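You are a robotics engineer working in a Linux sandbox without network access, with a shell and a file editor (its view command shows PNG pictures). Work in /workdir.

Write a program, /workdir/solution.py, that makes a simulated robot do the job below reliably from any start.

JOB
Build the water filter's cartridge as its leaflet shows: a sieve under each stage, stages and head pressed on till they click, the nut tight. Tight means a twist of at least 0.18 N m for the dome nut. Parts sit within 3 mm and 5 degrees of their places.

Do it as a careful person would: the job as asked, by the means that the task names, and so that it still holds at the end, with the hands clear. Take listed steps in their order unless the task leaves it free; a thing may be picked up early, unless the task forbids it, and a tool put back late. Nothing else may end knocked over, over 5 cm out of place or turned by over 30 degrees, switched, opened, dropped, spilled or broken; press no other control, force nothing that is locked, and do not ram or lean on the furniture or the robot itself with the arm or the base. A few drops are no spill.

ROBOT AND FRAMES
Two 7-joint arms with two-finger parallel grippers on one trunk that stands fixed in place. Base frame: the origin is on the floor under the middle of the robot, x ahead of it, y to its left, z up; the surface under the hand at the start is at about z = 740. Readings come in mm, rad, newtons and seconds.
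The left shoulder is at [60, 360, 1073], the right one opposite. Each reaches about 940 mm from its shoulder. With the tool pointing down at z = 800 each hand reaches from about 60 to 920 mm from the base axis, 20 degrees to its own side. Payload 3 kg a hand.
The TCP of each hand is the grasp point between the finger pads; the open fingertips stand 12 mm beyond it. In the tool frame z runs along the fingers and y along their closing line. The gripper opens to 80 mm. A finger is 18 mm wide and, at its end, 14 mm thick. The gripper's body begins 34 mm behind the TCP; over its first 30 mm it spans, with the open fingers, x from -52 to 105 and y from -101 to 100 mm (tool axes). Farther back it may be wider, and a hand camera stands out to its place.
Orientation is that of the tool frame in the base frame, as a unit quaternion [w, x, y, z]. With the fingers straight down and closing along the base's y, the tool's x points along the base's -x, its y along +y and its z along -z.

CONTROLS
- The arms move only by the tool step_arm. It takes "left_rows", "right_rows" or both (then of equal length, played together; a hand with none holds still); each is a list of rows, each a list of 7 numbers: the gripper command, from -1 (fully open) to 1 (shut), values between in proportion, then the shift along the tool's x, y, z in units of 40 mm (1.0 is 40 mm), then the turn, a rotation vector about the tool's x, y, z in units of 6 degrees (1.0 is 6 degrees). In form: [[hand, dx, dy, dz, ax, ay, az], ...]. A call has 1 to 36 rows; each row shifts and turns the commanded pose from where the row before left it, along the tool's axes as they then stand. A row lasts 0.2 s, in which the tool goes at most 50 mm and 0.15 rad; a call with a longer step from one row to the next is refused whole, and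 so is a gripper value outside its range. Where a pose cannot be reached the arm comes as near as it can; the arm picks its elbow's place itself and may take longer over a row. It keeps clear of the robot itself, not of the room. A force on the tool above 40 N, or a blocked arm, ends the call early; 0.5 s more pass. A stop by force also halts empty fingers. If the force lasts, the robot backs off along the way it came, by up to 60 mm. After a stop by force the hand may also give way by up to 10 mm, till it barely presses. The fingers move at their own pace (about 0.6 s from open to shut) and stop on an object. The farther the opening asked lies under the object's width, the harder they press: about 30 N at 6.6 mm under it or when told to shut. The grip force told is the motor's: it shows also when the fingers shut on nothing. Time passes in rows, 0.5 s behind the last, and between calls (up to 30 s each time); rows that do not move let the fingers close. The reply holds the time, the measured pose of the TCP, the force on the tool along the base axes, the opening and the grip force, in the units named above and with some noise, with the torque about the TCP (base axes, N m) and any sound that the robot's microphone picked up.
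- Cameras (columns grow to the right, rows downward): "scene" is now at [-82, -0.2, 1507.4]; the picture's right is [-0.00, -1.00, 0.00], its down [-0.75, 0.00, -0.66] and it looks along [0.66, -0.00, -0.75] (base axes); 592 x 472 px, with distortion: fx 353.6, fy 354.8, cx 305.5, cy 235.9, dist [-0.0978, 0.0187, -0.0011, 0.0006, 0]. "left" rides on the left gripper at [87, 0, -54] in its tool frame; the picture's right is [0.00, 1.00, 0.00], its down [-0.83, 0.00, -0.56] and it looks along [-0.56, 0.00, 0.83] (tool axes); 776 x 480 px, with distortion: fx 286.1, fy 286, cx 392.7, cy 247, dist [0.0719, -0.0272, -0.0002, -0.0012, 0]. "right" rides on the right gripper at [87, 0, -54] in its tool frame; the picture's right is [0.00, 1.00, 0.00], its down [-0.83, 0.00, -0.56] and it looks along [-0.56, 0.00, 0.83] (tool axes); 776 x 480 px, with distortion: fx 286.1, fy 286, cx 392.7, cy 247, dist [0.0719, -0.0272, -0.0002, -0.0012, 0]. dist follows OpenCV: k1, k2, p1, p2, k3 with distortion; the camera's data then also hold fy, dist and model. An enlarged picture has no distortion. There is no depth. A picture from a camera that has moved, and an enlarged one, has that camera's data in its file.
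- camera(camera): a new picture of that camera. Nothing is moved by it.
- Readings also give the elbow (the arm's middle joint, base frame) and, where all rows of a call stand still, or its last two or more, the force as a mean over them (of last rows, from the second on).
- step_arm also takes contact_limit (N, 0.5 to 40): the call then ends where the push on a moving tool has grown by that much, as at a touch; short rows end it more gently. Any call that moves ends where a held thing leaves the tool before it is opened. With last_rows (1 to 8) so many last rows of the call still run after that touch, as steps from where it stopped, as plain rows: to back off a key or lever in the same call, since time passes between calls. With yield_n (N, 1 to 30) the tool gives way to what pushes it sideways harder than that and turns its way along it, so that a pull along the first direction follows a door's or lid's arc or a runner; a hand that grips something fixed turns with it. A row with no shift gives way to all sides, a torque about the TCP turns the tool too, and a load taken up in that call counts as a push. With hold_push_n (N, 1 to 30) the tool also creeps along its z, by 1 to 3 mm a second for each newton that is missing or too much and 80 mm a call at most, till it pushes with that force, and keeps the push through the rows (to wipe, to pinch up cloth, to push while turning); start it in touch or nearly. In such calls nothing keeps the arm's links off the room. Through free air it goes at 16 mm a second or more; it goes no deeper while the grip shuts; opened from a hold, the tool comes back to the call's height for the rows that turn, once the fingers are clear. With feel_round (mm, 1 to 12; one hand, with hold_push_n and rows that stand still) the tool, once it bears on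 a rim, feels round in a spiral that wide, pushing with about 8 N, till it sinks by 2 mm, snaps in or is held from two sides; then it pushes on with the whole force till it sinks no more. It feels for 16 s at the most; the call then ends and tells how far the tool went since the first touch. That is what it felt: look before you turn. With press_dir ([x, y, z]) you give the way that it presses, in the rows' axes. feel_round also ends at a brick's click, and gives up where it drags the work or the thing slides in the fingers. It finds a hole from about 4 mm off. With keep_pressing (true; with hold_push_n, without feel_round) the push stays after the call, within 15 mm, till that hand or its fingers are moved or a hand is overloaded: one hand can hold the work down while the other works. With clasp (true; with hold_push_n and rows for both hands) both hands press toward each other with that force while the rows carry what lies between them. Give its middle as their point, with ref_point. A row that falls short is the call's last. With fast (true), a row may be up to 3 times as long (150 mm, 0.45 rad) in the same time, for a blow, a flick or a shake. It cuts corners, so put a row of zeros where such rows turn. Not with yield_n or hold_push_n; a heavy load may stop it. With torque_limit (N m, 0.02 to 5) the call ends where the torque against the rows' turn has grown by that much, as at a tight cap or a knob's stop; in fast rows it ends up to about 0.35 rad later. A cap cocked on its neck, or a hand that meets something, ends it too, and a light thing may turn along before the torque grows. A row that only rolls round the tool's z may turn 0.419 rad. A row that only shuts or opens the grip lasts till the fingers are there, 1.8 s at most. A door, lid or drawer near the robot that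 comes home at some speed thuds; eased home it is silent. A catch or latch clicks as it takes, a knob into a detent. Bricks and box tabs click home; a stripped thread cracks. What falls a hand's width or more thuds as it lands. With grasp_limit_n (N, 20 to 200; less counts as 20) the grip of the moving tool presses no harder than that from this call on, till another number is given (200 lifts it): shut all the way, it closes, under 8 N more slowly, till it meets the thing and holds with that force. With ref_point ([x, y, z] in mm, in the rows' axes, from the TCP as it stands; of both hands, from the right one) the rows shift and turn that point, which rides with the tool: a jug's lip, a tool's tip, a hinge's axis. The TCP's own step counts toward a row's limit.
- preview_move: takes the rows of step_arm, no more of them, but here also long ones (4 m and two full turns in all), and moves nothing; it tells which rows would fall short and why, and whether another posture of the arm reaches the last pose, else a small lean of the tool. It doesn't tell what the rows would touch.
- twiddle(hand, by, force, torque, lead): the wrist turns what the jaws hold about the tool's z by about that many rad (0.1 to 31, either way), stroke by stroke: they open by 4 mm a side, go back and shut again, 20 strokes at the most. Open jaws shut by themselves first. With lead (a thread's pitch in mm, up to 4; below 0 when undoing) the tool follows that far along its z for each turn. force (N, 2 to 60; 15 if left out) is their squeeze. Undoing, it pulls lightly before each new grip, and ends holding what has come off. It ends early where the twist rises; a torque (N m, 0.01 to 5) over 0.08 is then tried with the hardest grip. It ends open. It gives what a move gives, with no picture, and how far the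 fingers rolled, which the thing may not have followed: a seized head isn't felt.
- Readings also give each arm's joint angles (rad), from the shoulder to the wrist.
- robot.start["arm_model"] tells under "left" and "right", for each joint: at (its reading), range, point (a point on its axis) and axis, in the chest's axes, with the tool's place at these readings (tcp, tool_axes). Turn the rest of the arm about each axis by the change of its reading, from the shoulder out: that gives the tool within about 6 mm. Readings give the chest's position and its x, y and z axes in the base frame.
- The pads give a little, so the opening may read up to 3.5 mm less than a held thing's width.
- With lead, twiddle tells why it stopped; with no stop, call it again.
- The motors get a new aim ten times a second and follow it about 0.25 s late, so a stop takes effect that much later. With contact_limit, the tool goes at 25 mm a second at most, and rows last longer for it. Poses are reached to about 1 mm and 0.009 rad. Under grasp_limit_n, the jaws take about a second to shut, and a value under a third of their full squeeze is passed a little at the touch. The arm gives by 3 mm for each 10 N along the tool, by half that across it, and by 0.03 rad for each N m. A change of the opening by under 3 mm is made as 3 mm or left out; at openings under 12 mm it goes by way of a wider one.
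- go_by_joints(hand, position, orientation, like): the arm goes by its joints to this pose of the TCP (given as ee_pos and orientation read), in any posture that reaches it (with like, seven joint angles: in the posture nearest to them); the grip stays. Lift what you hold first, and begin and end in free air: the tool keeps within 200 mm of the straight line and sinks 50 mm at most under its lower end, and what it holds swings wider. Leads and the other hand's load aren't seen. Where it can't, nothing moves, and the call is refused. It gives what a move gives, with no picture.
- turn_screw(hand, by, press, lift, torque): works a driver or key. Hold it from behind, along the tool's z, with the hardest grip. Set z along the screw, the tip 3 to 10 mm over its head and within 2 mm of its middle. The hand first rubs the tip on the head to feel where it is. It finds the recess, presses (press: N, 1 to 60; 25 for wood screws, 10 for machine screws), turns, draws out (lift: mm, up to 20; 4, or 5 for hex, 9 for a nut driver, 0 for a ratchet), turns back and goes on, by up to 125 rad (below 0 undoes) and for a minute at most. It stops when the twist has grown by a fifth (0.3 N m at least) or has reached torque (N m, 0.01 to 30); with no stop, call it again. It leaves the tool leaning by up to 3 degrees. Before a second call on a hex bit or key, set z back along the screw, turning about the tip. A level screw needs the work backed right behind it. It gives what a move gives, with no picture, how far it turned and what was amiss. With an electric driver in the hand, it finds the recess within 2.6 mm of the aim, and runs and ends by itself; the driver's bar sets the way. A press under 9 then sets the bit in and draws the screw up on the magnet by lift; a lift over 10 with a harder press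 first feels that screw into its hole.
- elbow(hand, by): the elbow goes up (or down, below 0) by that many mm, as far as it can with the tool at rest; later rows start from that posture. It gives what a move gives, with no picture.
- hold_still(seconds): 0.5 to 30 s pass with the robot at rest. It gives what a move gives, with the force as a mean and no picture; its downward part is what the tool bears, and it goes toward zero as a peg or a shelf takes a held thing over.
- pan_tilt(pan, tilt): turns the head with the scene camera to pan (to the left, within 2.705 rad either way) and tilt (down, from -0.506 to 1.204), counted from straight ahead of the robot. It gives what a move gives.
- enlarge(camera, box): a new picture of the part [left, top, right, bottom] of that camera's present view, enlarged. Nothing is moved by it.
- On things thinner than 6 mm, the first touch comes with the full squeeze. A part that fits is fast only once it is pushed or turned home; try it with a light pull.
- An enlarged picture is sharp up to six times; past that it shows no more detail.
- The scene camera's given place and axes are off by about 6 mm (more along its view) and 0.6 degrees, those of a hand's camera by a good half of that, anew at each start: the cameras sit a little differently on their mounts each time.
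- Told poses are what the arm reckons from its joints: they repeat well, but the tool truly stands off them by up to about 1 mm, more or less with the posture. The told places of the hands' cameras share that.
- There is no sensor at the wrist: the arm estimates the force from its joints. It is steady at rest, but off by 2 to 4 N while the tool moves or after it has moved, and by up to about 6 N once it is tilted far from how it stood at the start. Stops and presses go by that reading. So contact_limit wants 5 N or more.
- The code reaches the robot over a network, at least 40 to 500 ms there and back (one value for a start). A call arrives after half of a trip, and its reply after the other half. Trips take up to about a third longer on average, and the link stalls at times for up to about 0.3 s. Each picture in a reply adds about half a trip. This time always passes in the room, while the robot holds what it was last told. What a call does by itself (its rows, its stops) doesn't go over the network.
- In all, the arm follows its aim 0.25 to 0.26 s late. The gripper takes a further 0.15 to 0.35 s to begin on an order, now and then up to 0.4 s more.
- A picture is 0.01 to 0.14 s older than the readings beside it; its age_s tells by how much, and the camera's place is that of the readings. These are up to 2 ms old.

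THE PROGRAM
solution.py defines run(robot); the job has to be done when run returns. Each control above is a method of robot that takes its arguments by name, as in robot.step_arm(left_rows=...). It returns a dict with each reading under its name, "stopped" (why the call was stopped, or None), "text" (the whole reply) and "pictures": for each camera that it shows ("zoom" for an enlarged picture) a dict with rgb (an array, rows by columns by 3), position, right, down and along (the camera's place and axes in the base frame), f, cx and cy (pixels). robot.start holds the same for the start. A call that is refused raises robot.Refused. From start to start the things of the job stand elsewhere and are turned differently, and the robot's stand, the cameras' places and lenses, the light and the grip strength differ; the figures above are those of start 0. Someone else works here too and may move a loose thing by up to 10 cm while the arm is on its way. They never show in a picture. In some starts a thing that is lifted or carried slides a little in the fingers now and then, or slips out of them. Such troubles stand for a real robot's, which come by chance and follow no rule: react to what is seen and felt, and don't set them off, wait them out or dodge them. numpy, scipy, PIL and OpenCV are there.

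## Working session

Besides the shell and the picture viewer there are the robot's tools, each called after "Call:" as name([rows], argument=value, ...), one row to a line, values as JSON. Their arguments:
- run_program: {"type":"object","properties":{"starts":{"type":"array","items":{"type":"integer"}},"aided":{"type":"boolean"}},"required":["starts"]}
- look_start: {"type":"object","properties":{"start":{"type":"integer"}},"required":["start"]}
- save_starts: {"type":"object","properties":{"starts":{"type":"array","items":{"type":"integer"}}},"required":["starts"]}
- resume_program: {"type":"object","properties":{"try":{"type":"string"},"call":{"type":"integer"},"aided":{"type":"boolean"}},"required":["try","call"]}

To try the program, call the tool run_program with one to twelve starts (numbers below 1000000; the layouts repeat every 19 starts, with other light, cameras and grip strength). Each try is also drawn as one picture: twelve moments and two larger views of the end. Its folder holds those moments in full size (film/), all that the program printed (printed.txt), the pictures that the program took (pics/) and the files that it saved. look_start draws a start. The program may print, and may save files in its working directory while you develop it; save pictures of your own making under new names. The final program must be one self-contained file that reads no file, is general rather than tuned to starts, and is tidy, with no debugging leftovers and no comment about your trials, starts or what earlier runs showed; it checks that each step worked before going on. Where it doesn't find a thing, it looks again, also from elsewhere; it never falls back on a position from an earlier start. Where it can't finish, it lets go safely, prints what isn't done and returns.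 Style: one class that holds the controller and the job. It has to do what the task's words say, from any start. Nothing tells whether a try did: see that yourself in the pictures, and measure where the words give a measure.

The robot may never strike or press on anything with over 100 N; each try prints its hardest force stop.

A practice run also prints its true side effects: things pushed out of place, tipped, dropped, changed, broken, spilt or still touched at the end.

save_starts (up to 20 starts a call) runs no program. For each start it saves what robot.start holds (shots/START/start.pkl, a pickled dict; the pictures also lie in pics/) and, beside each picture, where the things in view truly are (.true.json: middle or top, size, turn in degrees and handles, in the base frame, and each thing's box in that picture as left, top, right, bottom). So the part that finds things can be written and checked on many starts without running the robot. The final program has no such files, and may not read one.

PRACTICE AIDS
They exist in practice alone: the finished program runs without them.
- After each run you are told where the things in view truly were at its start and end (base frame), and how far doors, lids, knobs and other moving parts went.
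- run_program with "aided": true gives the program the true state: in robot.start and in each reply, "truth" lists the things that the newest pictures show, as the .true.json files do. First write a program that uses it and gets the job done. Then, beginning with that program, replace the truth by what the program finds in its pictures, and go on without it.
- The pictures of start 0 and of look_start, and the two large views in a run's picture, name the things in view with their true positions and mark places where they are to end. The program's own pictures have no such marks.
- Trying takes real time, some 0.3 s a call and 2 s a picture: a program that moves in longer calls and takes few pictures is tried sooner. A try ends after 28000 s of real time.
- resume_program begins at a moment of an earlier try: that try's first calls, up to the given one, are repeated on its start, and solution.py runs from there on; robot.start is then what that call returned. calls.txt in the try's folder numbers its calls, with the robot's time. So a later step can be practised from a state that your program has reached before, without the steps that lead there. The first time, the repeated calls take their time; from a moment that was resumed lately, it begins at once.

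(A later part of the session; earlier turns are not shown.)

```bash
cd /workdir && cat src/e_grips.py; grep -n "start_nut nut" runs/030_start150/log.txt | head -3; n=$(grep -n "start_nut nut" runs/030_start150/log.txt | head -1 | cut -d: -f1); sed -n "$((n-3)),$((n+70))p" runs/030_start150/log.txt | cut -c1-230
```

```text
# ---------------------------------------------------------------- ways to hold the parts

ORDER = [kind for stage in STAGES for kind in ("sieve", stage)] + ["head", "seal", "dome", "nut"]
ON_STUD = {"seal": 25, "dome": 30, "nut": 75.2}  # heights of their places above the head's foot
PITCH = 1.5
TIGHT = .34  # N m, safely over the 0.18 that is asked
SHIFTS = [0 * X, 0 * X, .8 * X, .7 * Y - .4 * X, -.7 * Y - .4 * X]  # where a part is tried, in turn
ANY_SPIN, ANY_LEAN = range(0, 360, 15), range(-170, 171, 5)
FROM_BELOW = [lean for lean in ANY_LEAN if abs(lean) > 60]
EASY_FIRST = sorted(range(-165, 181, 15), key=abs)  # the tool's headings, counted from the arm's own

# For each kind: the spot that is gripped (x and z), how far beyond the TCP it lies, the width there,
# the tool's spins about the part and its leans about the closing line, and the leans with which the
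# part can go onto the cartridge. The other grips serve to move a part or to stand it up.
GRIPS = {
    "sieve": [((0, 9), 7, 11, ANY_SPIN, [0], [0]), ((0, 1), 4, 47.5, ANY_SPIN, FROM_BELOW, [])],
    "head": [((0, 51), 4, 10, ANY_SPIN, ANY_LEAN, range(-35, 11))],
    "seal": [((0, 4), 9, 41.8, ANY_SPIN, [0], [0]), ((0, 2.5), 4, 41.8, ANY_SPIN, ANY_LEAN, [])],
    "dome": [((0, 18), 4, 58, ANY_SPIN, ANY_LEAN, range(-35, 11))],
    "nut": [((0, 6.5), 7, 19, (0, 180), [0], [0]), ((0, 11.5), 4, 41.7, (90, 270), ANY_LEAN, []),
            *(((x, 17), 4, 4.3, (0, 180), range(-10, 11, 10), []) for x in (-20, 20))],
    **{name: [((0, 32), 4, 58, ANY_SPIN, ANY_LEAN, range(-35, 11)), ((0, 17), 4, 58, ANY_SPIN, FROM_BELOW, [])]
       for name in STAGES},
}


def squared(kind, frame, up=Z):
    """The same pose, with a round part turned about its axis so that its y is level, and the seal face up."""
    if kind == "nut":
        return frame
    axis = frame[:3, 2] * (-1 if kind == "seal" and frame[:3, 2] @ up < 0 else 1)
    level = unit(np.cross(Z, axis) if 1 < angle(axis, Z) < 179 else np.cross(axis, X))
    foot = place(frame, shape(kind).middle) - axis * shape(kind).middle[2]
    return pose(foot, np.stack([np.cross(level, axis), level, axis], 1))


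def alike(kind, frame, like):
    """The same pose of a part, named so that its axes lie nearest to those of another."""
    frame = squared(kind, frame, like[:3, 2])
    if kind == "nut":
        return frame if frame[:3, 0] @ like[:3, 0] > 0 else frame @ pose(rotation=turn(Z, 180))
    return pose(frame[:3, 3], swing(like[:3, 2], frame[:3, 2]) @ like[:3, :3])


def tool_on(frame, grip, floor):
    """The tool's pose for a grip on a part, lifted so that the fingertips clear the floor; None if
    the pads would then miss the spot."""
    tool = backed(frame @ grip.spot, grip.sink)
    tips = place(tool, surface(fingers(grip.opening)[0], 7) * [[[1, 1, 1]], [[1, -1, 1]]]).reshape(-1, 3)
    tool = raised(tool, max(np.max(floor(tips) + 1.8 - tips[:, 2]), 0))
    x, _, z = local(tool, (frame @ grip.spot)[:3, 3])
    return tool if abs(x) < 7.6 and z < 9.9 else None


def fetching(tool):
    """The stops on the way to a grip and up again."""
    return [backed(tool, 60), tool, raised(tool, 50)]


def grips_on(kind, frame, play):
    """The grips on a part that come from above, with the fingers opened by play mm more than needed."""
    for (x, z), sink, width, spins, leans, final in GRIPS[kind]:
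        for spin, lean in product(spins, leans):
            rotation = turn(Z, spin) @ turn(Y, lean) @ DOWN
            _, closing, along = frame[2, :3] @ rotation
            if along < -.5 and abs(closing) < .6:
                yield Record(spot=pose([x, 0, z], rotation), sink=sink, width=width, least=.72 * width - 2,
                             opening=min(width + play, 80), lean=lean, final=lean in final, rough=False)


def rough_grips_on(kind, frame, play):
    """Grips round a small part as a whole, which leave it to turn between the fingers as it will."""
    model = shape(kind)
    for heading, lean, shift in product(ANY_SPIN, range(-60, 61, 10), (0, -4, 4)) if model.reach < 25 else ():
        spot = pose(.75 * model.middle, frame[:3, :3].T @ turn(Z, heading)) @ pose(shift * X, turn(Y, lean) @ DOWN)
        width = 2 * abs(local(spot, model.hull)[:, 1]).max()
        yield Record(spot=spot, sink=6, width=width, least=2, opening=width + play, lean=lean, final=False, rough=True)


def bite(kind, in_hand):
    """How far the fingertips reach past the widest place of a part between them."""
    x, y, z = place(in_hand, shape(kind).skin[::7]).T
    return 12 - max(z[np.argmax(side * y - .15 * z - 99 * (abs(x) > 9))] for side in (1, -1))


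# What is tried for a part, in turn: the grips, the fingers' play, the spare room round the hand, and
# the tilts with which the part may be set down (None: it goes straight onto the cartridge).
EASY = [(grips_on, 22, 14, [None]), (grips_on, 10, 14, [None])]
ASIDE = [(grips_on, 22, 6, range(0, 31, 10)), (grips_on, 8, 4, range(0, 31, 10))]
RESORTS = [*EASY, (grips_on, 22, 4, [None]), (grips_on, 8, 4, [None]), *ASIDE, (grips_on, 8, 0, [None]),
           *((grips, 8, spare, [*range(0, 45, 5), *range(45, 131, 15)])
             for spare in (2, -3, -7) for grips in (grips_on, rough_grips_on))]


def heading_of(vector):
    return float(np.degrees(np.arctan2(vector[1], vector[0])))


def wrapped(degrees):
    return (degrees + 180) % 360 - 180
417:[661s c376] start_nut nut
432:[692s c389] start_nut nut
449:[726s c403] start_nut nut
[657s c375]   conf#67 is_seated dome mark 0.84 at [706.6 -46.9 975.9] tilt 0.3 vs guess [-0.5  0.1 -0.2] 0
[657s c375] DONE lay_in dome
[661s c376]     step r 12  [ 399.1 -449.1 1100.4] F [-1.1  0.1  0.2] Mz -0.13 -0.02 w 77.8 0  
[661s c376] start_nut nut
[662s c377]     hold_still None
[662s c379] pick nut
[662s c379]  plan nut ('right', 'w', 41.3, 'open', 49, 'lean', 30, 'slope', 30, 'heading', -165, 'tilt', 90, 'spare', 0) 1.5s
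[672s c380]     step r 32  [ 847.7 -202.1  809.5] F [ 0.2 -1.1  0.8] Mz 0.0 0.13 w 49.7 0  
[674s c381]     hold_still None
[674s c382]   seek#68 inspect nut mark 0.73 score 1642 at [ 877.3 -192.2  751.8] tilt 110.4 vs guess [ 0.  -0.  -0.9]
[677s c383]     step r 1  [ 858.3 -199.   787.5] F [-0.5 -0.7  0.9] Mz 0.04 0.09 w 49.7 0  
[678s c384]     step r 1  [ 859.  -198.8  785.8] F [-1.3 -1.3  2.3] Mz 0.04 0.17 w 49.7 0  
[680s c385]     step r 8 {'contact_limit': 9} [ 877.2 -194.6  755.6] F [ 0.9 -1.5  3. ] Mz 0.04 0.21 w 49.7 0  
[682s c386]     step r 1  [ 876.3 -194.   755.5] F [-0.5 -1.1  2.2] Mz 0.04 0.23 w 0.0 30  stopped in row 1 (right hand): the force on the tool passed its limit at 43 N (the readings are from after the stop)
[682s c386] !! pick the fingers did not close on the nut
[683s c387]     step r 1  [ 876.4 -193.9  755.6] F [-0.1 -0.5  1.4] Mz 0.06 0.22 w 22.0 0  
[685s c388]     step r 5  [ 844.9 -202.4  805.4] F [-1.3 -1.6  0.4] Mz 0.04 0.03 w 22.0 0  
[692s c389]     step r 33  [ 400.5 -450.7 1100.3] F [ 0.1 -0.3 -0.1] Mz -0.02 0.1 w 22.0 0  
[692s c389] start_nut nut
[694s c390]     hold_still None
[694s c392] pick nut
[694s c392]  plan nut ('right', 'w', 41.4, 'open', 49, 'lean', 30, 'slope', 30, 'heading', -180, 'tilt', 90, 'spare', 0) 1.5s
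[701s c393]     step r 23  [ 851.4 -192.7  808.4] F [-1.1 -1.1  2.8] Mz 0.07 0.02 w 49.0 0  
[702s c394]     hold_still None
[702s c395]   seek#69 inspect nut mark 0.26 score 46 at [ 910.5 -176.   754. ] tilt 94.3 vs guess [33.2 16.2  2.1]
[702s c395] !! pick the nut is not where it was
[711s c396]     step r 31  [ 399.9 -450.8 1099.3] F [ 0.  -1.   2.4] Mz 0.07 0.12 w 49.0 0  
[712s c397]     go_by_joints None
[712s c397] check_top nut
[716s c398]     step r 12  [ 705.9  -47.  1084. ] F [-0.7 -1.   1.2] Mz -0.09 -0.1 w 60.1 0  
[717s c399]     hold_still None
[717s c400]  tower#70 dome [706.8 -46.9 976.1] 0.78
[717s c401]   seek#71 check_top nut mark 0.30 score 132 at [ 713.4  -40.4 1016.8] tilt 21.5 vs guess [ 6.7  6.5 -4.5]
[717s c402]   seek#72 check_top nut mark 0.33 score 326 at [ 685.6  -49.5 1052.7] tilt 102.8 vs guess [-21.2  -2.6  23.6]
[726s c403]     step r 12  [ 401.3 -449.7 1099.5] F [-1.3 -0.2  0.5] Mz 0.01 0.01 w 60.1 0  
[726s c403] start_nut nut
[727s c404]     hold_still None
[727s c406] survey
[731s c407]     step l 8  [ 600.4  192.8 1151.1] F [-0.3 -0.1  1.2] Mz 0.0 -0.06 w 79.6 0  
[733s c408]     step r 6  [ 599.7 -288.2 1151. ] F [0.6 0.1 1. ] Mz 0.01 -0.11 w 79.9 0  
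[734s c409]     hold_still None
[734s c412]   seek#73 hunt nut mark 0.11 score 5 at [851.  -28.5 780.3] tilt 134.8 vs guess [ 15.6 -27.4  28.3]
[734s c413]   seek#74 hunt nut mark 0.06 score 40 at [854.9 265.2 765.4] tilt 124.5 vs guess [36.9 23.1 13.4]
[734s c414]   seek#75 hunt nut mark 0.04 score 12 at [893.4 -79.3 756.6] tilt 128.1 vs guess [50.6 39.4  4.6]
[734s c415]   seek#76 hunt nut mark 0.05 score 34 at [855.4 291.9 746.3] tilt 34.5 vs guess [39.9 12.5 -5.7]
[734s c416]   seek#77 hunt nut mark 0.13 score 32 at [549.5 139.3 753.3] tilt 35.4 vs guess [-0.4  8.8  1.3]
[751s c417]     step l 2  [ 670.   141.5 1150.1] F [-0.9  0.3  0.1] Mz 0.03 -0.03 w 79.6 0  
[753s c418]     step r 3  [ 690.2 -217.4 1150.7] F [-1.2 -1.4  1.6] Mz 0.01 -0.09 w 79.9 0  
[754s c419]     hold_still None
[754s c422]   seek#78 hunt nut mark 0.02 score 0 at [ 875.2 -230.6  753.7] tilt 15.6 vs guess [ 24.3 -20.5   1.7]
[754s c423]   seek#79 hunt nut mark 0.04 score 19 at [868.   86.9 753.9] tilt 32.1 vs guess [34.6 21.4  1.9]
[754s c424]   seek#80 hunt nut mark 0.07 score 3 at [ 863.7 -254.3  745.9] tilt 35.5 vs guess [ 7.8 20.3 -6.1]
[754s c425]   seek#81 hunt nut mark 0.04 score 25 at [869.6  42.7 757. ] tilt 41.9 vs guess [33.7 19.4  5. ]
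[754s c426]   seek#82 hunt nut mark 0.06 score 0 at [ 873.5 -158.4  755.6] tilt 17.1 vs guess [ 27.5 -20.3   3.6]
[770s c427]     step l 6  [ 479.4  283.2 1151.5] F [0.4 1.8 0.5] Mz 0.14 -0.07 w 79.6 0  
[773s c428]     step r 6  [ 481.3 -376.3 1150.4] F [-0.1 -0.3  0.8] Mz 0.0 -0.03 w 79.9 0  
[774s c429]     hold_still None
[774s c432]   seek#83 hunt nut mark 0.05 score 8 at [859.   38.5 769.8] tilt 98.2 vs guess [ 34.4 -37.9  17.8]
[774s c433]   seek#84 hunt nut mark 0.05 score 0 at [ 846.7 -125.7  755.8] tilt 4.0 vs guess [ 7.2 25.9  3.8]
[774s c434]   seek#85 hunt nut mark 0.05 score 0 at [576.3 148.8 754.9] tilt 16.8 vs guess [27.3 -4.6  2.9]
[774s c435]   seek#86 hunt nut mark 0.10 score 4 at [ 621.9 -395.7  752.2] tilt 37.8 vs guess [33.2 -3.3  0.2]
[774s c436]   seek#87 hunt nut mark 0.07 score 51 at [860.  232.8 745.3] tilt 56.3 vs guess [42.9 17.4 -6.7]
[790s c437]     step l 4  [ 640.9  350.8 1151. ] F [-0.6  2.1  1.3] Mz -0.04 -0.09 w 79.6 0  
[793s c438]     step r 4  [ 640.5 -446.4 1151. ] F [-1.6 -0.4  0.1] Mz 0.1 -0.09 w 79.9 0  
[794s c439]     hold_still None
[794s c442]   seek#88 hunt nut mark 0.16 score 16 at [ 717.1 -386.4  747.9] tilt 8.1 vs guess [ 0.8  1.5 -4.1]
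[794s c443]   seek#89 hunt nut mark 0.02 score 0 at [837.2 321.9 749.4] tilt 11.3 vs guess [29.  24.  -2.6]
[794s c444]   seek#90 hunt nut mark 0.09 score 8 at [ 697.6 -386.5  741.5] tilt 17.2 vs guess [ 16.    3.9 -10.5]
[794s c445]   seek#91 hunt nut mark 0.14 score 13 at [ 756.2 -383.7  749.7] tilt 10.2 vs guess [-29.6  -0.7  -2.3]
[794s c446]   seek#92 hunt nut mark 0.03 score 8 at [844.7 265.  762.3] tilt 55.5 vs guess [29.1 31.6 10.3]
[810s c447]     step l 6  [ 400.2  448.6 1102.6] F [ 0.3  0.8 -1.2] Mz -0.04 0.0 w 79.6 0  
[812s c448]     step r 6  [ 400.3 -450.4 1098.8] F [-1.3 -1.3  0.9] Mz -0.08 0.01 w 79.9 0  
[812s c448] !! start_nut the nut is not in sight
[812s c448] check_top nut
```

```bash
cd /workdir && for r in runs/0{2[0-9],30}_start*; do s=${r##*start}; if [ $((s % 19)) = 17 ] && [ -f $r/log.txt ]; then echo == $r; grep -E "plan nut|inspect nut|!!|w .* 30 " $r/log.txt | awk '/plan nut/{p=1} p' | head -12 | cut -c1-220; fi; done; ls runs/030_start150 runs/030_start150/pics | head -40; cat dev/tiles.py
```

```text
== runs/026_start93
[1680s c723]  plan nut ('right', 'w', 41.4, 'open', 49, 'lean', 30, 'slope', 30, 'heading', -180, 'tilt', 90, 'spare', -3) 1.3s
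[1687s c725]   seek#266 inspect nut mark 0.71 score 1518 at [ 877.4 -192.4  752.8] tilt 110.4 vs guess [ 0.1 -0.3  0. ]
[1718s c737]   seek#267 inspect nut mark 0.63 score 948 at [ 512.9 -244.5  750.3] tilt 88.7 vs guess [ 0.8  1.1 10.3]
[1718s c738]   seek#268 inspect nut mark 0.64 score 1013 at [ 512.5 -244.7  751.6] tilt 90.2 vs guess [-0.4 -0.2  1.4]
[1727s c741]  plan nut ('left', 'w', 42.5, 'open', 50, 'lean', -30, 'slope', 30, 'heading', -45, 'tilt', 5, 'spare', 0) 8.7s
[1741s c743]   seek#269 inspect nut mark 0.63 score 905 at [ 515.9 -245.1  749. ] tilt 92.1 vs guess [ 3.5 -0.4 -2.6]
[1741s c744]   seek#270 inspect nut mark 0.65 score 981 at [ 516.1 -245.3  748.8] tilt 92.1 vs guess [ 0.2 -0.2 -0.2]
[1770s c755]   seek#271 inspect nut mark 0.75 score 1425 at [ 505.3 -225.4  740.3] tilt 0.9 vs guess [-0.9  3.1  0.3]
[1777s c758]  plan nut ('right', 'w', 19.0, 'open', 41, 'lean', 0, 'slope', 0, 'heading', -65, 'tilt', None, 'spare', 0) 0.1s
[1780s c760]   seek#272 inspect nut mark 0.81 score 1530 at [ 505.1 -225.9  739.8] tilt 0.7 vs guess [-0.3 -0.5 -0.4]
== runs/028_start112
[636s c328]  plan nut ('right', 'w', 41.5, 'open', 49, 'lean', 30, 'slope', 30, 'heading', -180, 'tilt', 90, 'spare', 0) 0.8s
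[644s c330]   seek#69 inspect nut mark 0.72 score 1655 at [ 877.2 -192.1  752. ] tilt 110.5 vs guess [-0.4  1.  -0.8]
[654s c335] !! pick the nut left the hand
[688s c351]  plan nut None 2.6s
[688s c351] !! pick no hand can take the nut
[704s c358]  plan nut ('right', 'w', 41.7, 'open', 50, 'lean', 110, 'slope', 47, 'heading', -13, 'tilt', 60, 'spare', 0) 4.5s
[712s c360]   seek#77 inspect nut mark 0.55 score 1167 at [ 642.5  -54.9 1040.2] tilt 23.0 vs guess [-57.3   1.9 -16.2]
[712s c361]   seek#78 inspect nut mark 0.22 score 3 at [2054.  -484.8  756.2] tilt 31.8 vs guess [1411.5 -429.9 -284. ]
[712s c361] !! pick the nut is not where it was
[751s c376]  plan nut None 2.7s
[751s c376] !! pick no hand can take the nut
[783s c390]  plan nut None 2.6s
== runs/029_start112
[687s c334]  plan nut ('right', 'w', 39.7, 'open', 48, 'lean', 30, 'slope', 30, 'heading', -180, 'tilt', 60, 'spare', -3) 6.7s
[701s c336]   seek#1 inspect nut mark 0.65 score 1049 at [ 888.8 -189.1  749.1] tilt 85.0 vs guess [-0.3  0.4 -0.5]
[701s c336]  plan nut ('right', 'w', 42.2, 'open', 50, 'lean', 30, 'slope', 30, 'heading', -165, 'tilt', 60, 'spare', -7) 10.4s
[715s c338]   seek#2 inspect nut mark 0.65 score 1076 at [ 888.8 -189.1  749.1] tilt 84.9 vs guess [-0.   0.  -0.1]
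[743s c349]   seek#3 inspect nut mark 0.67 score 1739 at [ 490.1 -254.3  752.9] tilt 123.7 vs guess [-16.4 -11.4  12.9]
[743s c350]   seek#4 inspect nut mark 0.71 score 1754 at [ 489.7 -254.2  753.2] tilt 123.3 vs guess [-0.4  0.   0.2]
[751s c353]  plan nut ('left', 'w', 41.7, 'open', 50, 'lean', -75, 'slope', 48, 'heading', -179, 'tilt', 40, 'spare', 0) 4.0s
[761s c355]   seek#5 inspect nut mark 0.73 score 1575 at [ 489.3 -253.6  753.5] tilt 122.6 vs guess [-0.4  0.6  0.3]
[781s c365]   seek#6 inspect nut mark 0.78 score 1691 at [ 472.3 -220.2  739.9] tilt 0.6 vs guess [-4.3  7.7 -0.1]
[781s c366]   seek#7 inspect nut mark 0.78 score 1654 at [ 472.  -220.2  739.5] tilt 1.2 vs guess [-0.3 -0.  -0.3]
[793s c370]  plan nut ('right', 'w', 19.0, 'open', 41, 'lean', 0, 'slope', 0, 'heading', 33, 'tilt', None, 'spare', 0) 0.1s
[796s c372]   seek#8 inspect nut mark 0.74 score 1360 at [ 471.9 -220.1  739.9] tilt 1.2 vs guess [ 0.2 -0.3 -0.2]
== runs/030_start131
[711s c395]  plan nut ('right', 'w', 41.2, 'open', 49, 'lean', 30, 'slope', 30, 'heading', -165, 'tilt', 90, 'spare', 0) 1.8s
[721s c398]   seek#75 inspect nut mark 0.68 score 1496 at [ 877.  -192.4  751.7] tilt 110.2 vs guess [-0.6  0.  -1.2]
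[751s c410]   seek#76 inspect nut mark 0.73 score 1312 at [ 509.6 -217.2  740. ] tilt 0.1 vs guess [-2.6  6.  -0. ]
[751s c411]   seek#77 inspect nut mark 0.73 score 1263 at [ 509.6 -217.2  740.1] tilt 0.4 vs guess [-0.1 -0.   0.1]
[759s c415]  plan nut ('right', 'w', 19.0, 'open', 41, 'lean', 0, 'slope', 0, 'heading', 37, 'tilt', None, 'spare', 0) 0.1s
[764s c418]   seek#78 inspect nut mark 0.76 score 1311 at [ 509.5 -216.9  740.1] tilt 0.3 vs guess [-0.1  0.3 -0. ]
[799s c437]     step r 3  [ 709.5  -45.4 1055.5] F [ 2.3 -0.4  1.9] Mz 0.71 0.17 w 18.9 30  
[803s c441]     step r 1 {'contact_limit': 7} [ 708.8  -46.4 1045.6] F [1.3 0.  0.3] Mz 0.74 -0.01 w 18.9 30  
[894s c494]     step r 27 {'torque_limit': 0.39} [ 709.3  -46.3 1034.3] F [ 0.1 -0.4  2. ] Mz 0.4 0.06 w 18.9 30  
[951s c524]     step r 1 {'torque_limit': 0.5900000000000001} [ 709.   -46.5 1035. ] F [ 1.6 -0.9 -1.3] Mz 0.33 0.35 w 18.4 30  
== runs/030_start150
[662s c379]  plan nut ('right', 'w', 41.3, 'open', 49, 'lean', 30, 'slope', 30, 'heading', -165, 'tilt', 90, 'spare', 0) 1.5s
[674s c382]   seek#68 inspect nut mark 0.73 score 1642 at [ 877.3 -192.2  751.8] tilt 110.4 vs guess [ 0.  -0.  -0.9]
[682s c386]     step r 1  [ 876.3 -194.   755.5] F [-0.5 -1.1  2.2] Mz 0.04 0.23 w 0.0 30  stopped in row 1 (right hand): the force on the tool passed its limit at 43 N (the readings are from after the stop)
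[682s c386] !! pick the fingers did not close on the nut
[694s c392]  plan nut ('right', 'w', 41.4, 'open', 49, 'lean', 30, 'slope', 30, 'heading', -180, 'tilt', 90, 'spare', 0) 1.5s
[702s c395]   seek#69 inspect nut mark 0.26 score 46 at [ 910.5 -176.   754. ] tilt 94.3 vs guess [33.2 16.2  2.1]
[702s c395] !! pick the nut is not where it was
[812s c448] !! start_nut the nut is not in sight
[911s c499] !! start_nut the nut is not in sight
[1012s c550] !! start_nut the nut is not in sight
[1116s c602] !! start_nut the nut is not in sight
[1218s c653] !! start_nut the nut is not in sight
== runs/030_start169
[728s c406]  plan nut ('right', 'w', 41.2, 'open', 49, 'lean', 30, 'slope', 30, 'heading', -165, 'tilt', 90, 'spare', 0) 1.8s
[739s c409]   seek#75 inspect nut mark 0.70 score 1569 at [ 876.8 -193.1  752. ] tilt 110.6 vs guess [ 0.5 -0.3 -1. ]
[772s c423]   seek#76 inspect nut mark 0.66 score 1183 at [ 511.7 -229.1  754.2] tilt 124.3 vs guess [ 1.9 14.4 14.2]
[772s c424]   seek#77 inspect nut mark 0.68 score 1311 at [ 511.7 -229.1  754.1] tilt 124.4 vs guess [ 0.1  0.1 -0. ]
[782s c429]  plan nut ('right', 'w', 41.7, 'open', 50, 'lean', -90, 'slope', 34, 'heading', 34, 'tilt', 60, 'spare', 0) 3.4s
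[790s c432]   seek#78 inspect nut mark 0.69 score 1551 at [ 512.  -228.8  753.3] tilt 122.7 vs guess [ 0.2  0.3 -0.9]
[798s c436]     step r 1  [ 522.2 -223.2  756.3] F [1.5 0.2 0.4] Mz 0.02 0.08 w 40.6 30  
[800s c437]     step r 5  [ 521.5 -222.9  806.1] F [ 1.8 -0.8 -1.9] Mz 0.01 -0.07 w 40.6 30  
[803s c438]     step r 11  [ 511.1 -241.8  802.3] F [ 1.8  0.4 -0.7] Mz -0.09 0.28 w 40.6 30  
[805s c439]     step r 9 {'contact_limit': 7} [ 511.3 -241.9  762.2] F [ 1.4 -1.3  1.5] Mz -0.01 0.25 w 40.6 30  
[812s c444]   seek#79 inspect nut mark 0.65 score 1169 at [ 510.8 -225.9  752.9] tilt 124.0 vs guess [ 0.6 17.7 12.9]
[812s c445]   seek#80 inspect nut mark 0.65 score 1199 at [ 510.6 -226.   753.3] tilt 124.2 vs guess [-0.2 -0.1  0.4]
runs/030_start150:
calls.txt
film
film.png
log.txt
pics
printed.txt
sheet0.jpg
sheet1.jpg
sheet2.jpg
sheet3.jpg
sheet4.jpg
solution.py
state.pkl
views.pkl

runs/030_start150/pics:
000_left.json
000_left.png
000_right.json
000_right.png
000_scene.json
000_scene.png
007_zoom.json
007_zoom.png
008_zoom.json
008_zoom.png
009_zoom.json
009_zoom.png
010_zoom.json
010_zoom.png
012_zoom.json
012_zoom.png
013_zoom.json
013_zoom.png
018_zoom.json
018_zoom.png
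021_zoom.json
021_zoom.png
025_zoom.json
# tiles.py RUN n n n ... -> /tmp/a.png
import sys,glob,cv2,numpy as np
ims=[]
for a in sys.argv[1:]:
    if 'start' in a: d=sorted(glob.glob(f'/workdir/runs/*{a}'))[-1]; continue
    for n in ([int(a)] if '-' not in a else range(int(a.split('-')[0]),int(a.split('-')[1])+1)):
        s=cv2.imread(f'{d}/sheet{n//48}.jpg'); r,c=divmod(n%48,8); ims.append(s[r*240:r*240+240,c*240:c*240+240])
w=min(len(ims),6); ims+=[0*ims[0]]*(-len(ims)%w)
cv2.imwrite('/tmp/a.png',np.vstack([np.hstack(ims[i:i+w]) for i in range(0,len(ims),w)]))
```

```bash
cd /workdir && cat src/a_shapes.py src/d_arm.py
```

```text
"""Builds the water filter's cartridge on its stone cage, step by step as the leaflet shows.

Lengths are in mm. A pose is a 4 x 4 matrix in the base frame. A part's own frame has
its origin in the middle of its foot and z along its axis, toward its top.
"""
from copy import copy
from functools import lru_cache
from itertools import islice, product
from types import SimpleNamespace as Record

import cv2
import numpy as np
from scipy.ndimage import gaussian_filter1d
from scipy.spatial import ConvexHull
from scipy.spatial.transform import Rotation

X, Y, Z = np.eye(3)
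HANDS = ("left", "right")
OTHER = {"left": "right", "right": "left"}
DOWN = np.diag([-1., 1., -1.])
TABLE, BOARD = 740, 752

# The stages from the bottom up (leaflet steps 3, 5, 7 and 9), with the colours of their fillings.
STAGES = {"clay stage": "red", "sand stage": "yellow", "zeolite stage": "green", "carbon stage": "black"}


def spigot():
    return [(19.5, 10, "purple"), (19.5, 0, "purple"), (23.2, 0, "purple"), (24.5, 1.2, "purple")]


def socket(floor, colour):
    return [(29, floor + 14.4, "purple"), (28.4, floor + 15, "purple"), (26.6, floor + 15, "purple"),
            (25.1, floor + 13.5, "purple"), (25.1, floor, colour), (0, floor, None)]


# Half sections of the parts: radius, height, and the colour of the face that begins there.
SECTIONS = {
    "cage": [(0, 0, None), (61.9, 0, None), (61.9, 44, "purple"), (29, 50, "purple")] + socket(50, "purple"),
    "sieve": [(0, 0, "white"), (23.7, 0, "white"), (23.7, 2, "white"), (6, 2, "white"), (6, 11.5, "white"),
              (5, 12.5, "white"), (0, 12.5, None)],
    "head": [(0, 10, "purple")] + spigot() + [
        (24.5, 10, "purple"), (28.85, 10, "purple"), (28.85, 23.9, "purple"), (27.9, 24.9, "purple"),
        (4.95, 25, "white"), (4.95, 81.7, "white"), (3.9, 83, "white"), (0, 83, None)],
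    "seal": [(6.5, 0, "blue"), (20.9, 0, "blue"), (20.9, 4.6, "blue"), (20.5, 5, "blue"), (6.5, 5, "blue"),
             (5.5, 4, "blue"), (5.5, 1, "blue")],
    "dome": [(8, 0, "white"), (28.2, 0, "white"), (28.9, .9, "white"), (28.95, 24, "white"), (27.3, 32, "white"),
             (23.2, 39.3, "white"), (16, 44, "white"), (5.6, 45.2, None), (5.6, 2, None)],
    "nut": [(5.9, 0, "white"), (9.85, 0, "white"), (9.85, 9.3, "white"), (9.4, 10, "white"), (5.25, 10, None),
            (5.25, .6, "white")],
    **{name: [(0, 10, colour)] + spigot() + [(24.5, 10, colour), (29, 10, colour), (29, 30.5, "purple")]
       + socket(30.5, colour) for name, colour in STAGES.items()},
}
WING = np.array([(9.5, 2.7), (18.15, 4.8), (20.85, 11.5), (19.1, 20.5), (13.1, 20.5), (7.4, 10)])
WING_HALF = 2.13
SEAL_STAND = (-15, -11, -8), (15, 11, 0)  # the two small blocks of the board that the seal lies on


# ---------------------------------------------------------------- poses

def unit(v):
    return v / np.maximum(np.linalg.norm(v, axis=-1, keepdims=True), 1e-9)


def turn(axis, degrees):
    return cv2.Rodrigues(np.radians(degrees) * np.asarray(axis, float))[0]


def pose(point=(0, 0, 0), rotation=None):
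    result = np.eye(4)
    result[:3, 3] = point
    if rotation is not None:
        result[:3, :3] = rotation
    return result


def place(frame, points):
    return np.asarray(points, float) @ frame[:3, :3].T + frame[:3, 3]


def local(frame, points):
    return (np.asarray(points, float) - frame[:3, 3]) @ frame[:3, :3]


def nudged(frame, step):
    """The frame after a small shift and turn, both along its own axes."""
    return frame @ pose(step[:3], cv2.Rodrigues(np.array(step[3:], float))[0])


def raised(frame, height):
    return pose(height * Z) @ frame


def backed(frame, length):
    return frame @ pose(-length * Z)


def step_between(a, b):
    """The shift and the rotation vector, along a's axes, that lead from pose a to pose b."""
    return np.r_[local(a, b[:3, 3]), cv2.Rodrigues(a[:3, :3].T @ b[:3, :3])[0][:, 0]]


def path(stops, stride, bend):
    """Poses along the straight lines from stop to stop, at most stride mm and bend rad apart."""
    poses = []
    for a, b in zip(stops, stops[1:]):
        step = step_between(a, b)
        count = int(max(np.linalg.norm(step[:3]) / stride, np.linalg.norm(step[3:]) / bend)) + 1
        poses += [nudged(a, step * (i + 1) / count) for i in range(count)]
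    return poses


def angle(a, b):
    return float(np.degrees(np.arccos(np.clip(unit(a) @ unit(b), -1, 1))))


def swing(a, b):
    """The shortest rotation that takes direction a to direction b."""
    axis = np.cross(a, b)
    return turn(unit(axis) if np.linalg.norm(axis) > 1e-6 else X, angle(a, b))


# ---------------------------------------------------------------- shapes

def distance_map(polygon):
    """Signed distance to a flat polygon, on a grid of 0.2 mm that begins at (0, -10)."""
    mask = np.zeros((550, 400), np.uint8)
    corners = np.array([(-5 if r == 0 else r, z + 10) for r, z in polygon]) * 5
    cv2.fillPoly(mask, [np.round(corners * 16).astype(np.int32)], 1, shift=4)
    return (cv2.distanceTransform(1 - mask, cv2.DIST_L2, 5) - cv2.distanceTransform(mask, cv2.DIST_L2, 5)) / 5


def look_up(grid, r, z):
    r_in, z_in = np.minimum(r, 79), np.clip(z, -10, 99)
    inside = grid[(z_in * 5 + 50.5).astype(int), (r_in * 5 + .5).astype(int)]
    return inside + np.hypot(r - r_in, z - z_in)


def ring(r, z, spacing):
    """Points round a circle, and the outward direction at each."""
    count = max(int(2 * np.pi * r / spacing), 14)
    a = (np.arange(count) + .3) * 2 * np.pi / count
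    out = np.stack([np.cos(a), np.sin(a), 0 * a], 1)
    return r * out + z * Z, out


def between(a, b, spacing):
    count = max(int(np.linalg.norm(b - a) / spacing + .5), 1)
    return a + np.outer((np.arange(count) + .5) / count, b - a)


@lru_cache(None)
def shape(kind):
    """A part's model: its creases (point, tangent, the normals on both sides, how well it
    shows), coloured points on its skin, its side faces, and its distance maps."""
    corners = np.array([c[:2] for c in SECTIONS[kind]], float)
    colours = [c[2] for c in SECTIONS[kind]]
    ends = np.roll(corners, -1, 0)
    normals = unit(ends - corners)[:, ::-1] * (1, -1)
    spacing = 1.5 if kind == "nut" else 2.5
    grain = {"nut": .7, "cage": 2}.get(kind, 1.2)
    creases, skin, skin_colours = [], [], []

    def add_crease(points, tangent, before, after, shows):
        creases.append(np.hstack([points] + [np.broadcast_to(v, points.shape) for v in (tangent, before, after)]
                                 + [np.full((len(points), 1), shows)]))

    def add_skin(points, colour):
        skin.append(points)
        skin_colours.extend([colour] * len(points))

    for i, (r, z) in enumerate(corners):
        if r > 0 and (colours[i] or colours[i - 1]):
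            points, out = ring(r, z, spacing)
            before, after = (n[0] * out + n[1] * Z for n in (normals[i - 1], normals[i]))
            bend = angle(before[0], after[0])
            shows = 1 if colours[i] != colours[i - 1] else .5 if bend > 60 else .25 if bend > 40 else 0
            add_crease(points, np.cross(Z, out), before, after, shows)
        if r + ends[i, 0] > 0:
            for r_skin, z_skin in between(corners[i], ends[i], grain):
                add_skin(ring(r_skin, z_skin, grain)[0], colours[i])
    if kind == "nut":
        block = np.mgrid[-22:22:grain, -WING_HALF:WING_HALF:7j, 0:22:grain].reshape(3, -1).T
        add_skin(block[look_up(distance_map(WING), abs(block[:, 0]), block[:, 2]) < 0], "white")
        for side in (1, -1):
            outline = np.insert(WING, 1, 0, 1) * (side, 1, 1)
            rims = side * np.cross(unit(np.diff(outline, axis=0)), Y)
            for i, rim in enumerate(rims):
                a, b = outline[i:i + 2]
                for face in (Y, -Y):
                    add_crease(between(a, b, spacing) + WING_HALF * face, unit(b - a), rim, face, .5)
                if i:
                    add_crease(between(a - WING_HALF * Y, a + WING_HALF * Y, spacing), Y, rims[i - 1], rim, .25)
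    skin = np.vstack(skin)
    creases = np.vstack(creases)
    sides = [(a, b, n) for a, b, n, colour in zip(corners, ends, normals, colours) if colour and n[0] > .3]
    names, middle = list(dict.fromkeys(skin_colours)), creases[:, 2].max() / 2 * Z
    hull = skin[ConvexHull(skin).vertices]
    return Record(creases=creases, sides=sides, spacing=spacing, cell=1.5 * grain,
                  skin=skin, colours=names, skin_colours=np.array([names.index(c) for c in skin_colours]),
                  body=distance_map(corners), wing=distance_map(WING) if kind == "nut" else None,
                  height=2 * middle[2], middle=middle, radius=np.linalg.norm(creases[:, :2], axis=1).max(),
                  reach=np.linalg.norm(skin - middle, axis=1).max(), hull=hull[::len(hull) // 150 + 1])


def distance(kind, points):
    """Signed distance to a solid in its own frame: a part (its name), a ball (its radius) or a box
    (its two corners)."""
    if isinstance(kind, int):
        return np.linalg.norm(points, axis=-1) - kind
    if isinstance(kind, tuple):
        low, high = np.asarray(kind, float)
        gap = np.maximum(low - points, points - high)
        return np.linalg.norm(np.maximum(gap, 0), axis=-1) + np.minimum(gap.max(-1), 0)
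    model, (x, y, z) = shape(kind), np.moveaxis(points, -1, 0)
    result = look_up(model.body, np.hypot(x, y), z)
    if model.wing is not None:
        result = np.minimum(result, np.maximum(look_up(model.wing, abs(x), z), abs(y) - WING_HALF))
    return result


def surface(kind, spacing=20):
    """Points on the outside of a solid, in its own frame."""
    if isinstance(kind, str):
        return shape(kind).hull
    if isinstance(kind, int):
        return kind * unit(surface(((-30, -30, -30), (30, 30, 30))))
    lines = [np.linspace(low, high, int((high - low) / spacing) + 2) for low, high in zip(*kind)]
    points = np.stack(np.meshgrid(*lines), -1).reshape(-1, 3)
    return points[distance(kind, points) > -.01]


RAY = np.r_[.8:6:.8, 6:90:1.8]


def in_sight(kind, frame, points, eye, blockers):
    """Which of the part's points (own frame) the eye sees past the part itself and the blockers."""
    rays = points[:, None] + RAY[:, None] * unit(local(frame, eye) - points)[:, None]
    seen = distance(kind, rays).min(1) > -.45
    for solid, at in blockers:
        rays_there = place(np.linalg.inv(at) @ frame, rays[seen, 2::2])
        seen[seen] = distance(solid, rays_there).min(1, initial=9) > .3
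    return seen


def outline(kind, frame, eye, blockers=(), thin=1):
    """The edges of a part that show from the eye: points, tangents (own frame) and weights."""
    model, e = shape(kind), local(frame, eye)
    points, tangents, before, after, shows = np.split(model.creases[::thin], (3, 6, 9, 12), 1)
    front = [np.sum(n * (e - points), 1) > 0 for n in (before, after)]
    weights = np.where(front[0] != front[1], 1, shows[:, 0] * front[0])
    points, tangents, weights = [points], [tangents], [weights]
    for a, b, (n_r, n_z) in model.sides:
        cosine = (n_r * a[0] + n_z * (a[1] - e[2])) / (n_r * np.hypot(*e[:2]) + 1e-9)
        if abs(cosine) < 1 and np.linalg.norm(b - a) > 2:
            for bearing in np.arctan2(e[1], e[0]) + np.arccos(cosine) * np.array([1, -1]):
                plane = np.array([[np.cos(bearing), np.sin(bearing), 0], Z])
                line = between(a, b, model.spacing * thin) @ plane
                points.append(line)
                tangents.append(np.tile(unit(b - a) @ plane, (len(line), 1)))
                weights.append(np.ones(len(line)))
    points, tangents, weights = map(np.concatenate, (points, tangents, weights))
    keep = weights > 0
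    keep[keep] = in_sight(kind, frame, points[keep], eye, blockers)
    return points[keep], tangents[keep], weights[keep]


# ---------------------------------------------------------------- the arm's kinematics

def arm_from(readings, hand):
    """The arm's joints as screws in the base frame."""
    model = readings["arm_model"][hand]
    chest = pose(readings["chest position"], np.transpose(readings["chest axes"]))
    axes = unit(np.array(model["axis"]) @ chest[:3, :3].T)
    tool = chest @ pose(model["tcp"], Rotation.from_matrix(np.transpose(model["tool_axes"])).as_matrix())
    return Record(at=np.array(model["at"]), limits=np.array(model["range"]).T, points=place(chest, model["point"]),
                  axes=axes, cross=np.cross(np.eye(3), axes[:, None]), tool=tool, side=1 if hand == "left" else -1)


def forward(arm, joints):
    """The tool's pose, and a point on each joint's axis with that axis."""
    a = (joints - arm.at)[:, None, None]
    moves = np.tile(np.eye(4), (7, 1, 1))
    moves[:, :3, :3] += np.sin(a) * arm.cross + (1 - np.cos(a)) * (arm.cross @ arm.cross)
    moves[:, :3, 3] = arm.points - (moves[:, :3, :3] @ arm.points[..., None])[..., 0]
    for i in range(1, 7):
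        moves[i] = moves[i - 1] @ moves[i]
    points, axes = ((moves[:, :3, :3] @ v[..., None])[..., 0] for v in (arm.points, arm.axes))
    return moves[6] @ arm.tool, points + moves[:, :3, 3], axes


def follow(arm, joints, poses):
    """The joint angles at each pose of a path, or None where the arm cannot go along it with ease."""
    low = np.minimum(np.maximum(arm.limits[0] + .1, [-9, -9, -9, .62, -9, -9, -9]), joints - .01)
    high = np.maximum(arm.limits[1] - .1, joints + .01)
    track = []
    for goal in poses:
        before = joints
        for _ in range(8):
            tool, points, axes = forward(arm, joints)
            error = (step_between(tool, goal).reshape(2, 3) @ tool[:3, :3].T / [[300], [1]]).ravel()
            if abs(error).max() < .004:
                break
            jacobian = np.hstack([np.cross(axes, tool[:3, 3] - points) / 300, axes])
            joints = joints + jacobian @ np.linalg.solve(jacobian.T @ jacobian + 1e-4 * np.eye(6), error)
        if abs(error).max() > .004 or abs(joints - before).max() > .7 or any(joints < low) or any(joints > high):
            return None
        track.append(joints)
    return track


LINK_RADII = (46, 46, 48, 46, 50, 52, 54, 42, 42, 58, 60, 70, 30, 30)


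def links(arm, joints):
    """The middles of balls that fill the wrist and the forearm, whose bulge is on the arm's inner side."""
    tool, points, axes = forward(arm, joints)
    wrist, back, bulge = points[4], arm.side * axes[4], -arm.side * axes[5]
    column = place(tool, np.outer([-125, -165, -207, -245], Z))
    forearm = [wrist + a * back + b * bulge for a, b in ((0, 0), (0, 78), (70, 80), (140, 70), (210, 35), (280, 0))]
    flange = place(tool, [(60, 0, -122), (-60, 0, -122)])
    return np.vstack([column, (column[2] + wrist) / 2, forearm, points[3], flange])


def fingers(opening):
    half = opening / 2
    return [((-x, min(side * half, side * (half + thick)), near), (x, max(side * half, side * (half + thick)), far))
            for side in (1, -1) for x, thick, near, far in ((9, 14, -8, 12), (10, 21, -17, -8), (11, 27, -34, -17))]


HAND_BODY = [((-22, -101, -50), (22, 101, -34)), ((-31, -101, -100), (31, 101, -50)),
             ((-52, -18, -90), (-30, 18, -48)), ((30, -26, -100), (105, 26, -54))]


@lru_cache(None)
def hand_points(opening):
    """Points on the fingers and the hand's body (tool frame), and the room that each is to keep."""
    near = np.vstack([surface(box, 7) for box in fingers(opening)])
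    far = np.vstack([surface(box, 13) for box in HAND_BODY])
    return np.vstack([near, far]), np.r_[np.full(len(near), 1.5), np.full(len(far), 6)]


def clearance(solids, points, room=0):
    """For each set of points: the least room that is left over to any of the solids."""
    gaps = [np.min(distance(solid, local(at, points)) - room, -1) for solid, at in solids]
    return np.min(gaps + [np.full(np.shape(points)[:-2], 999.)], 0)
```

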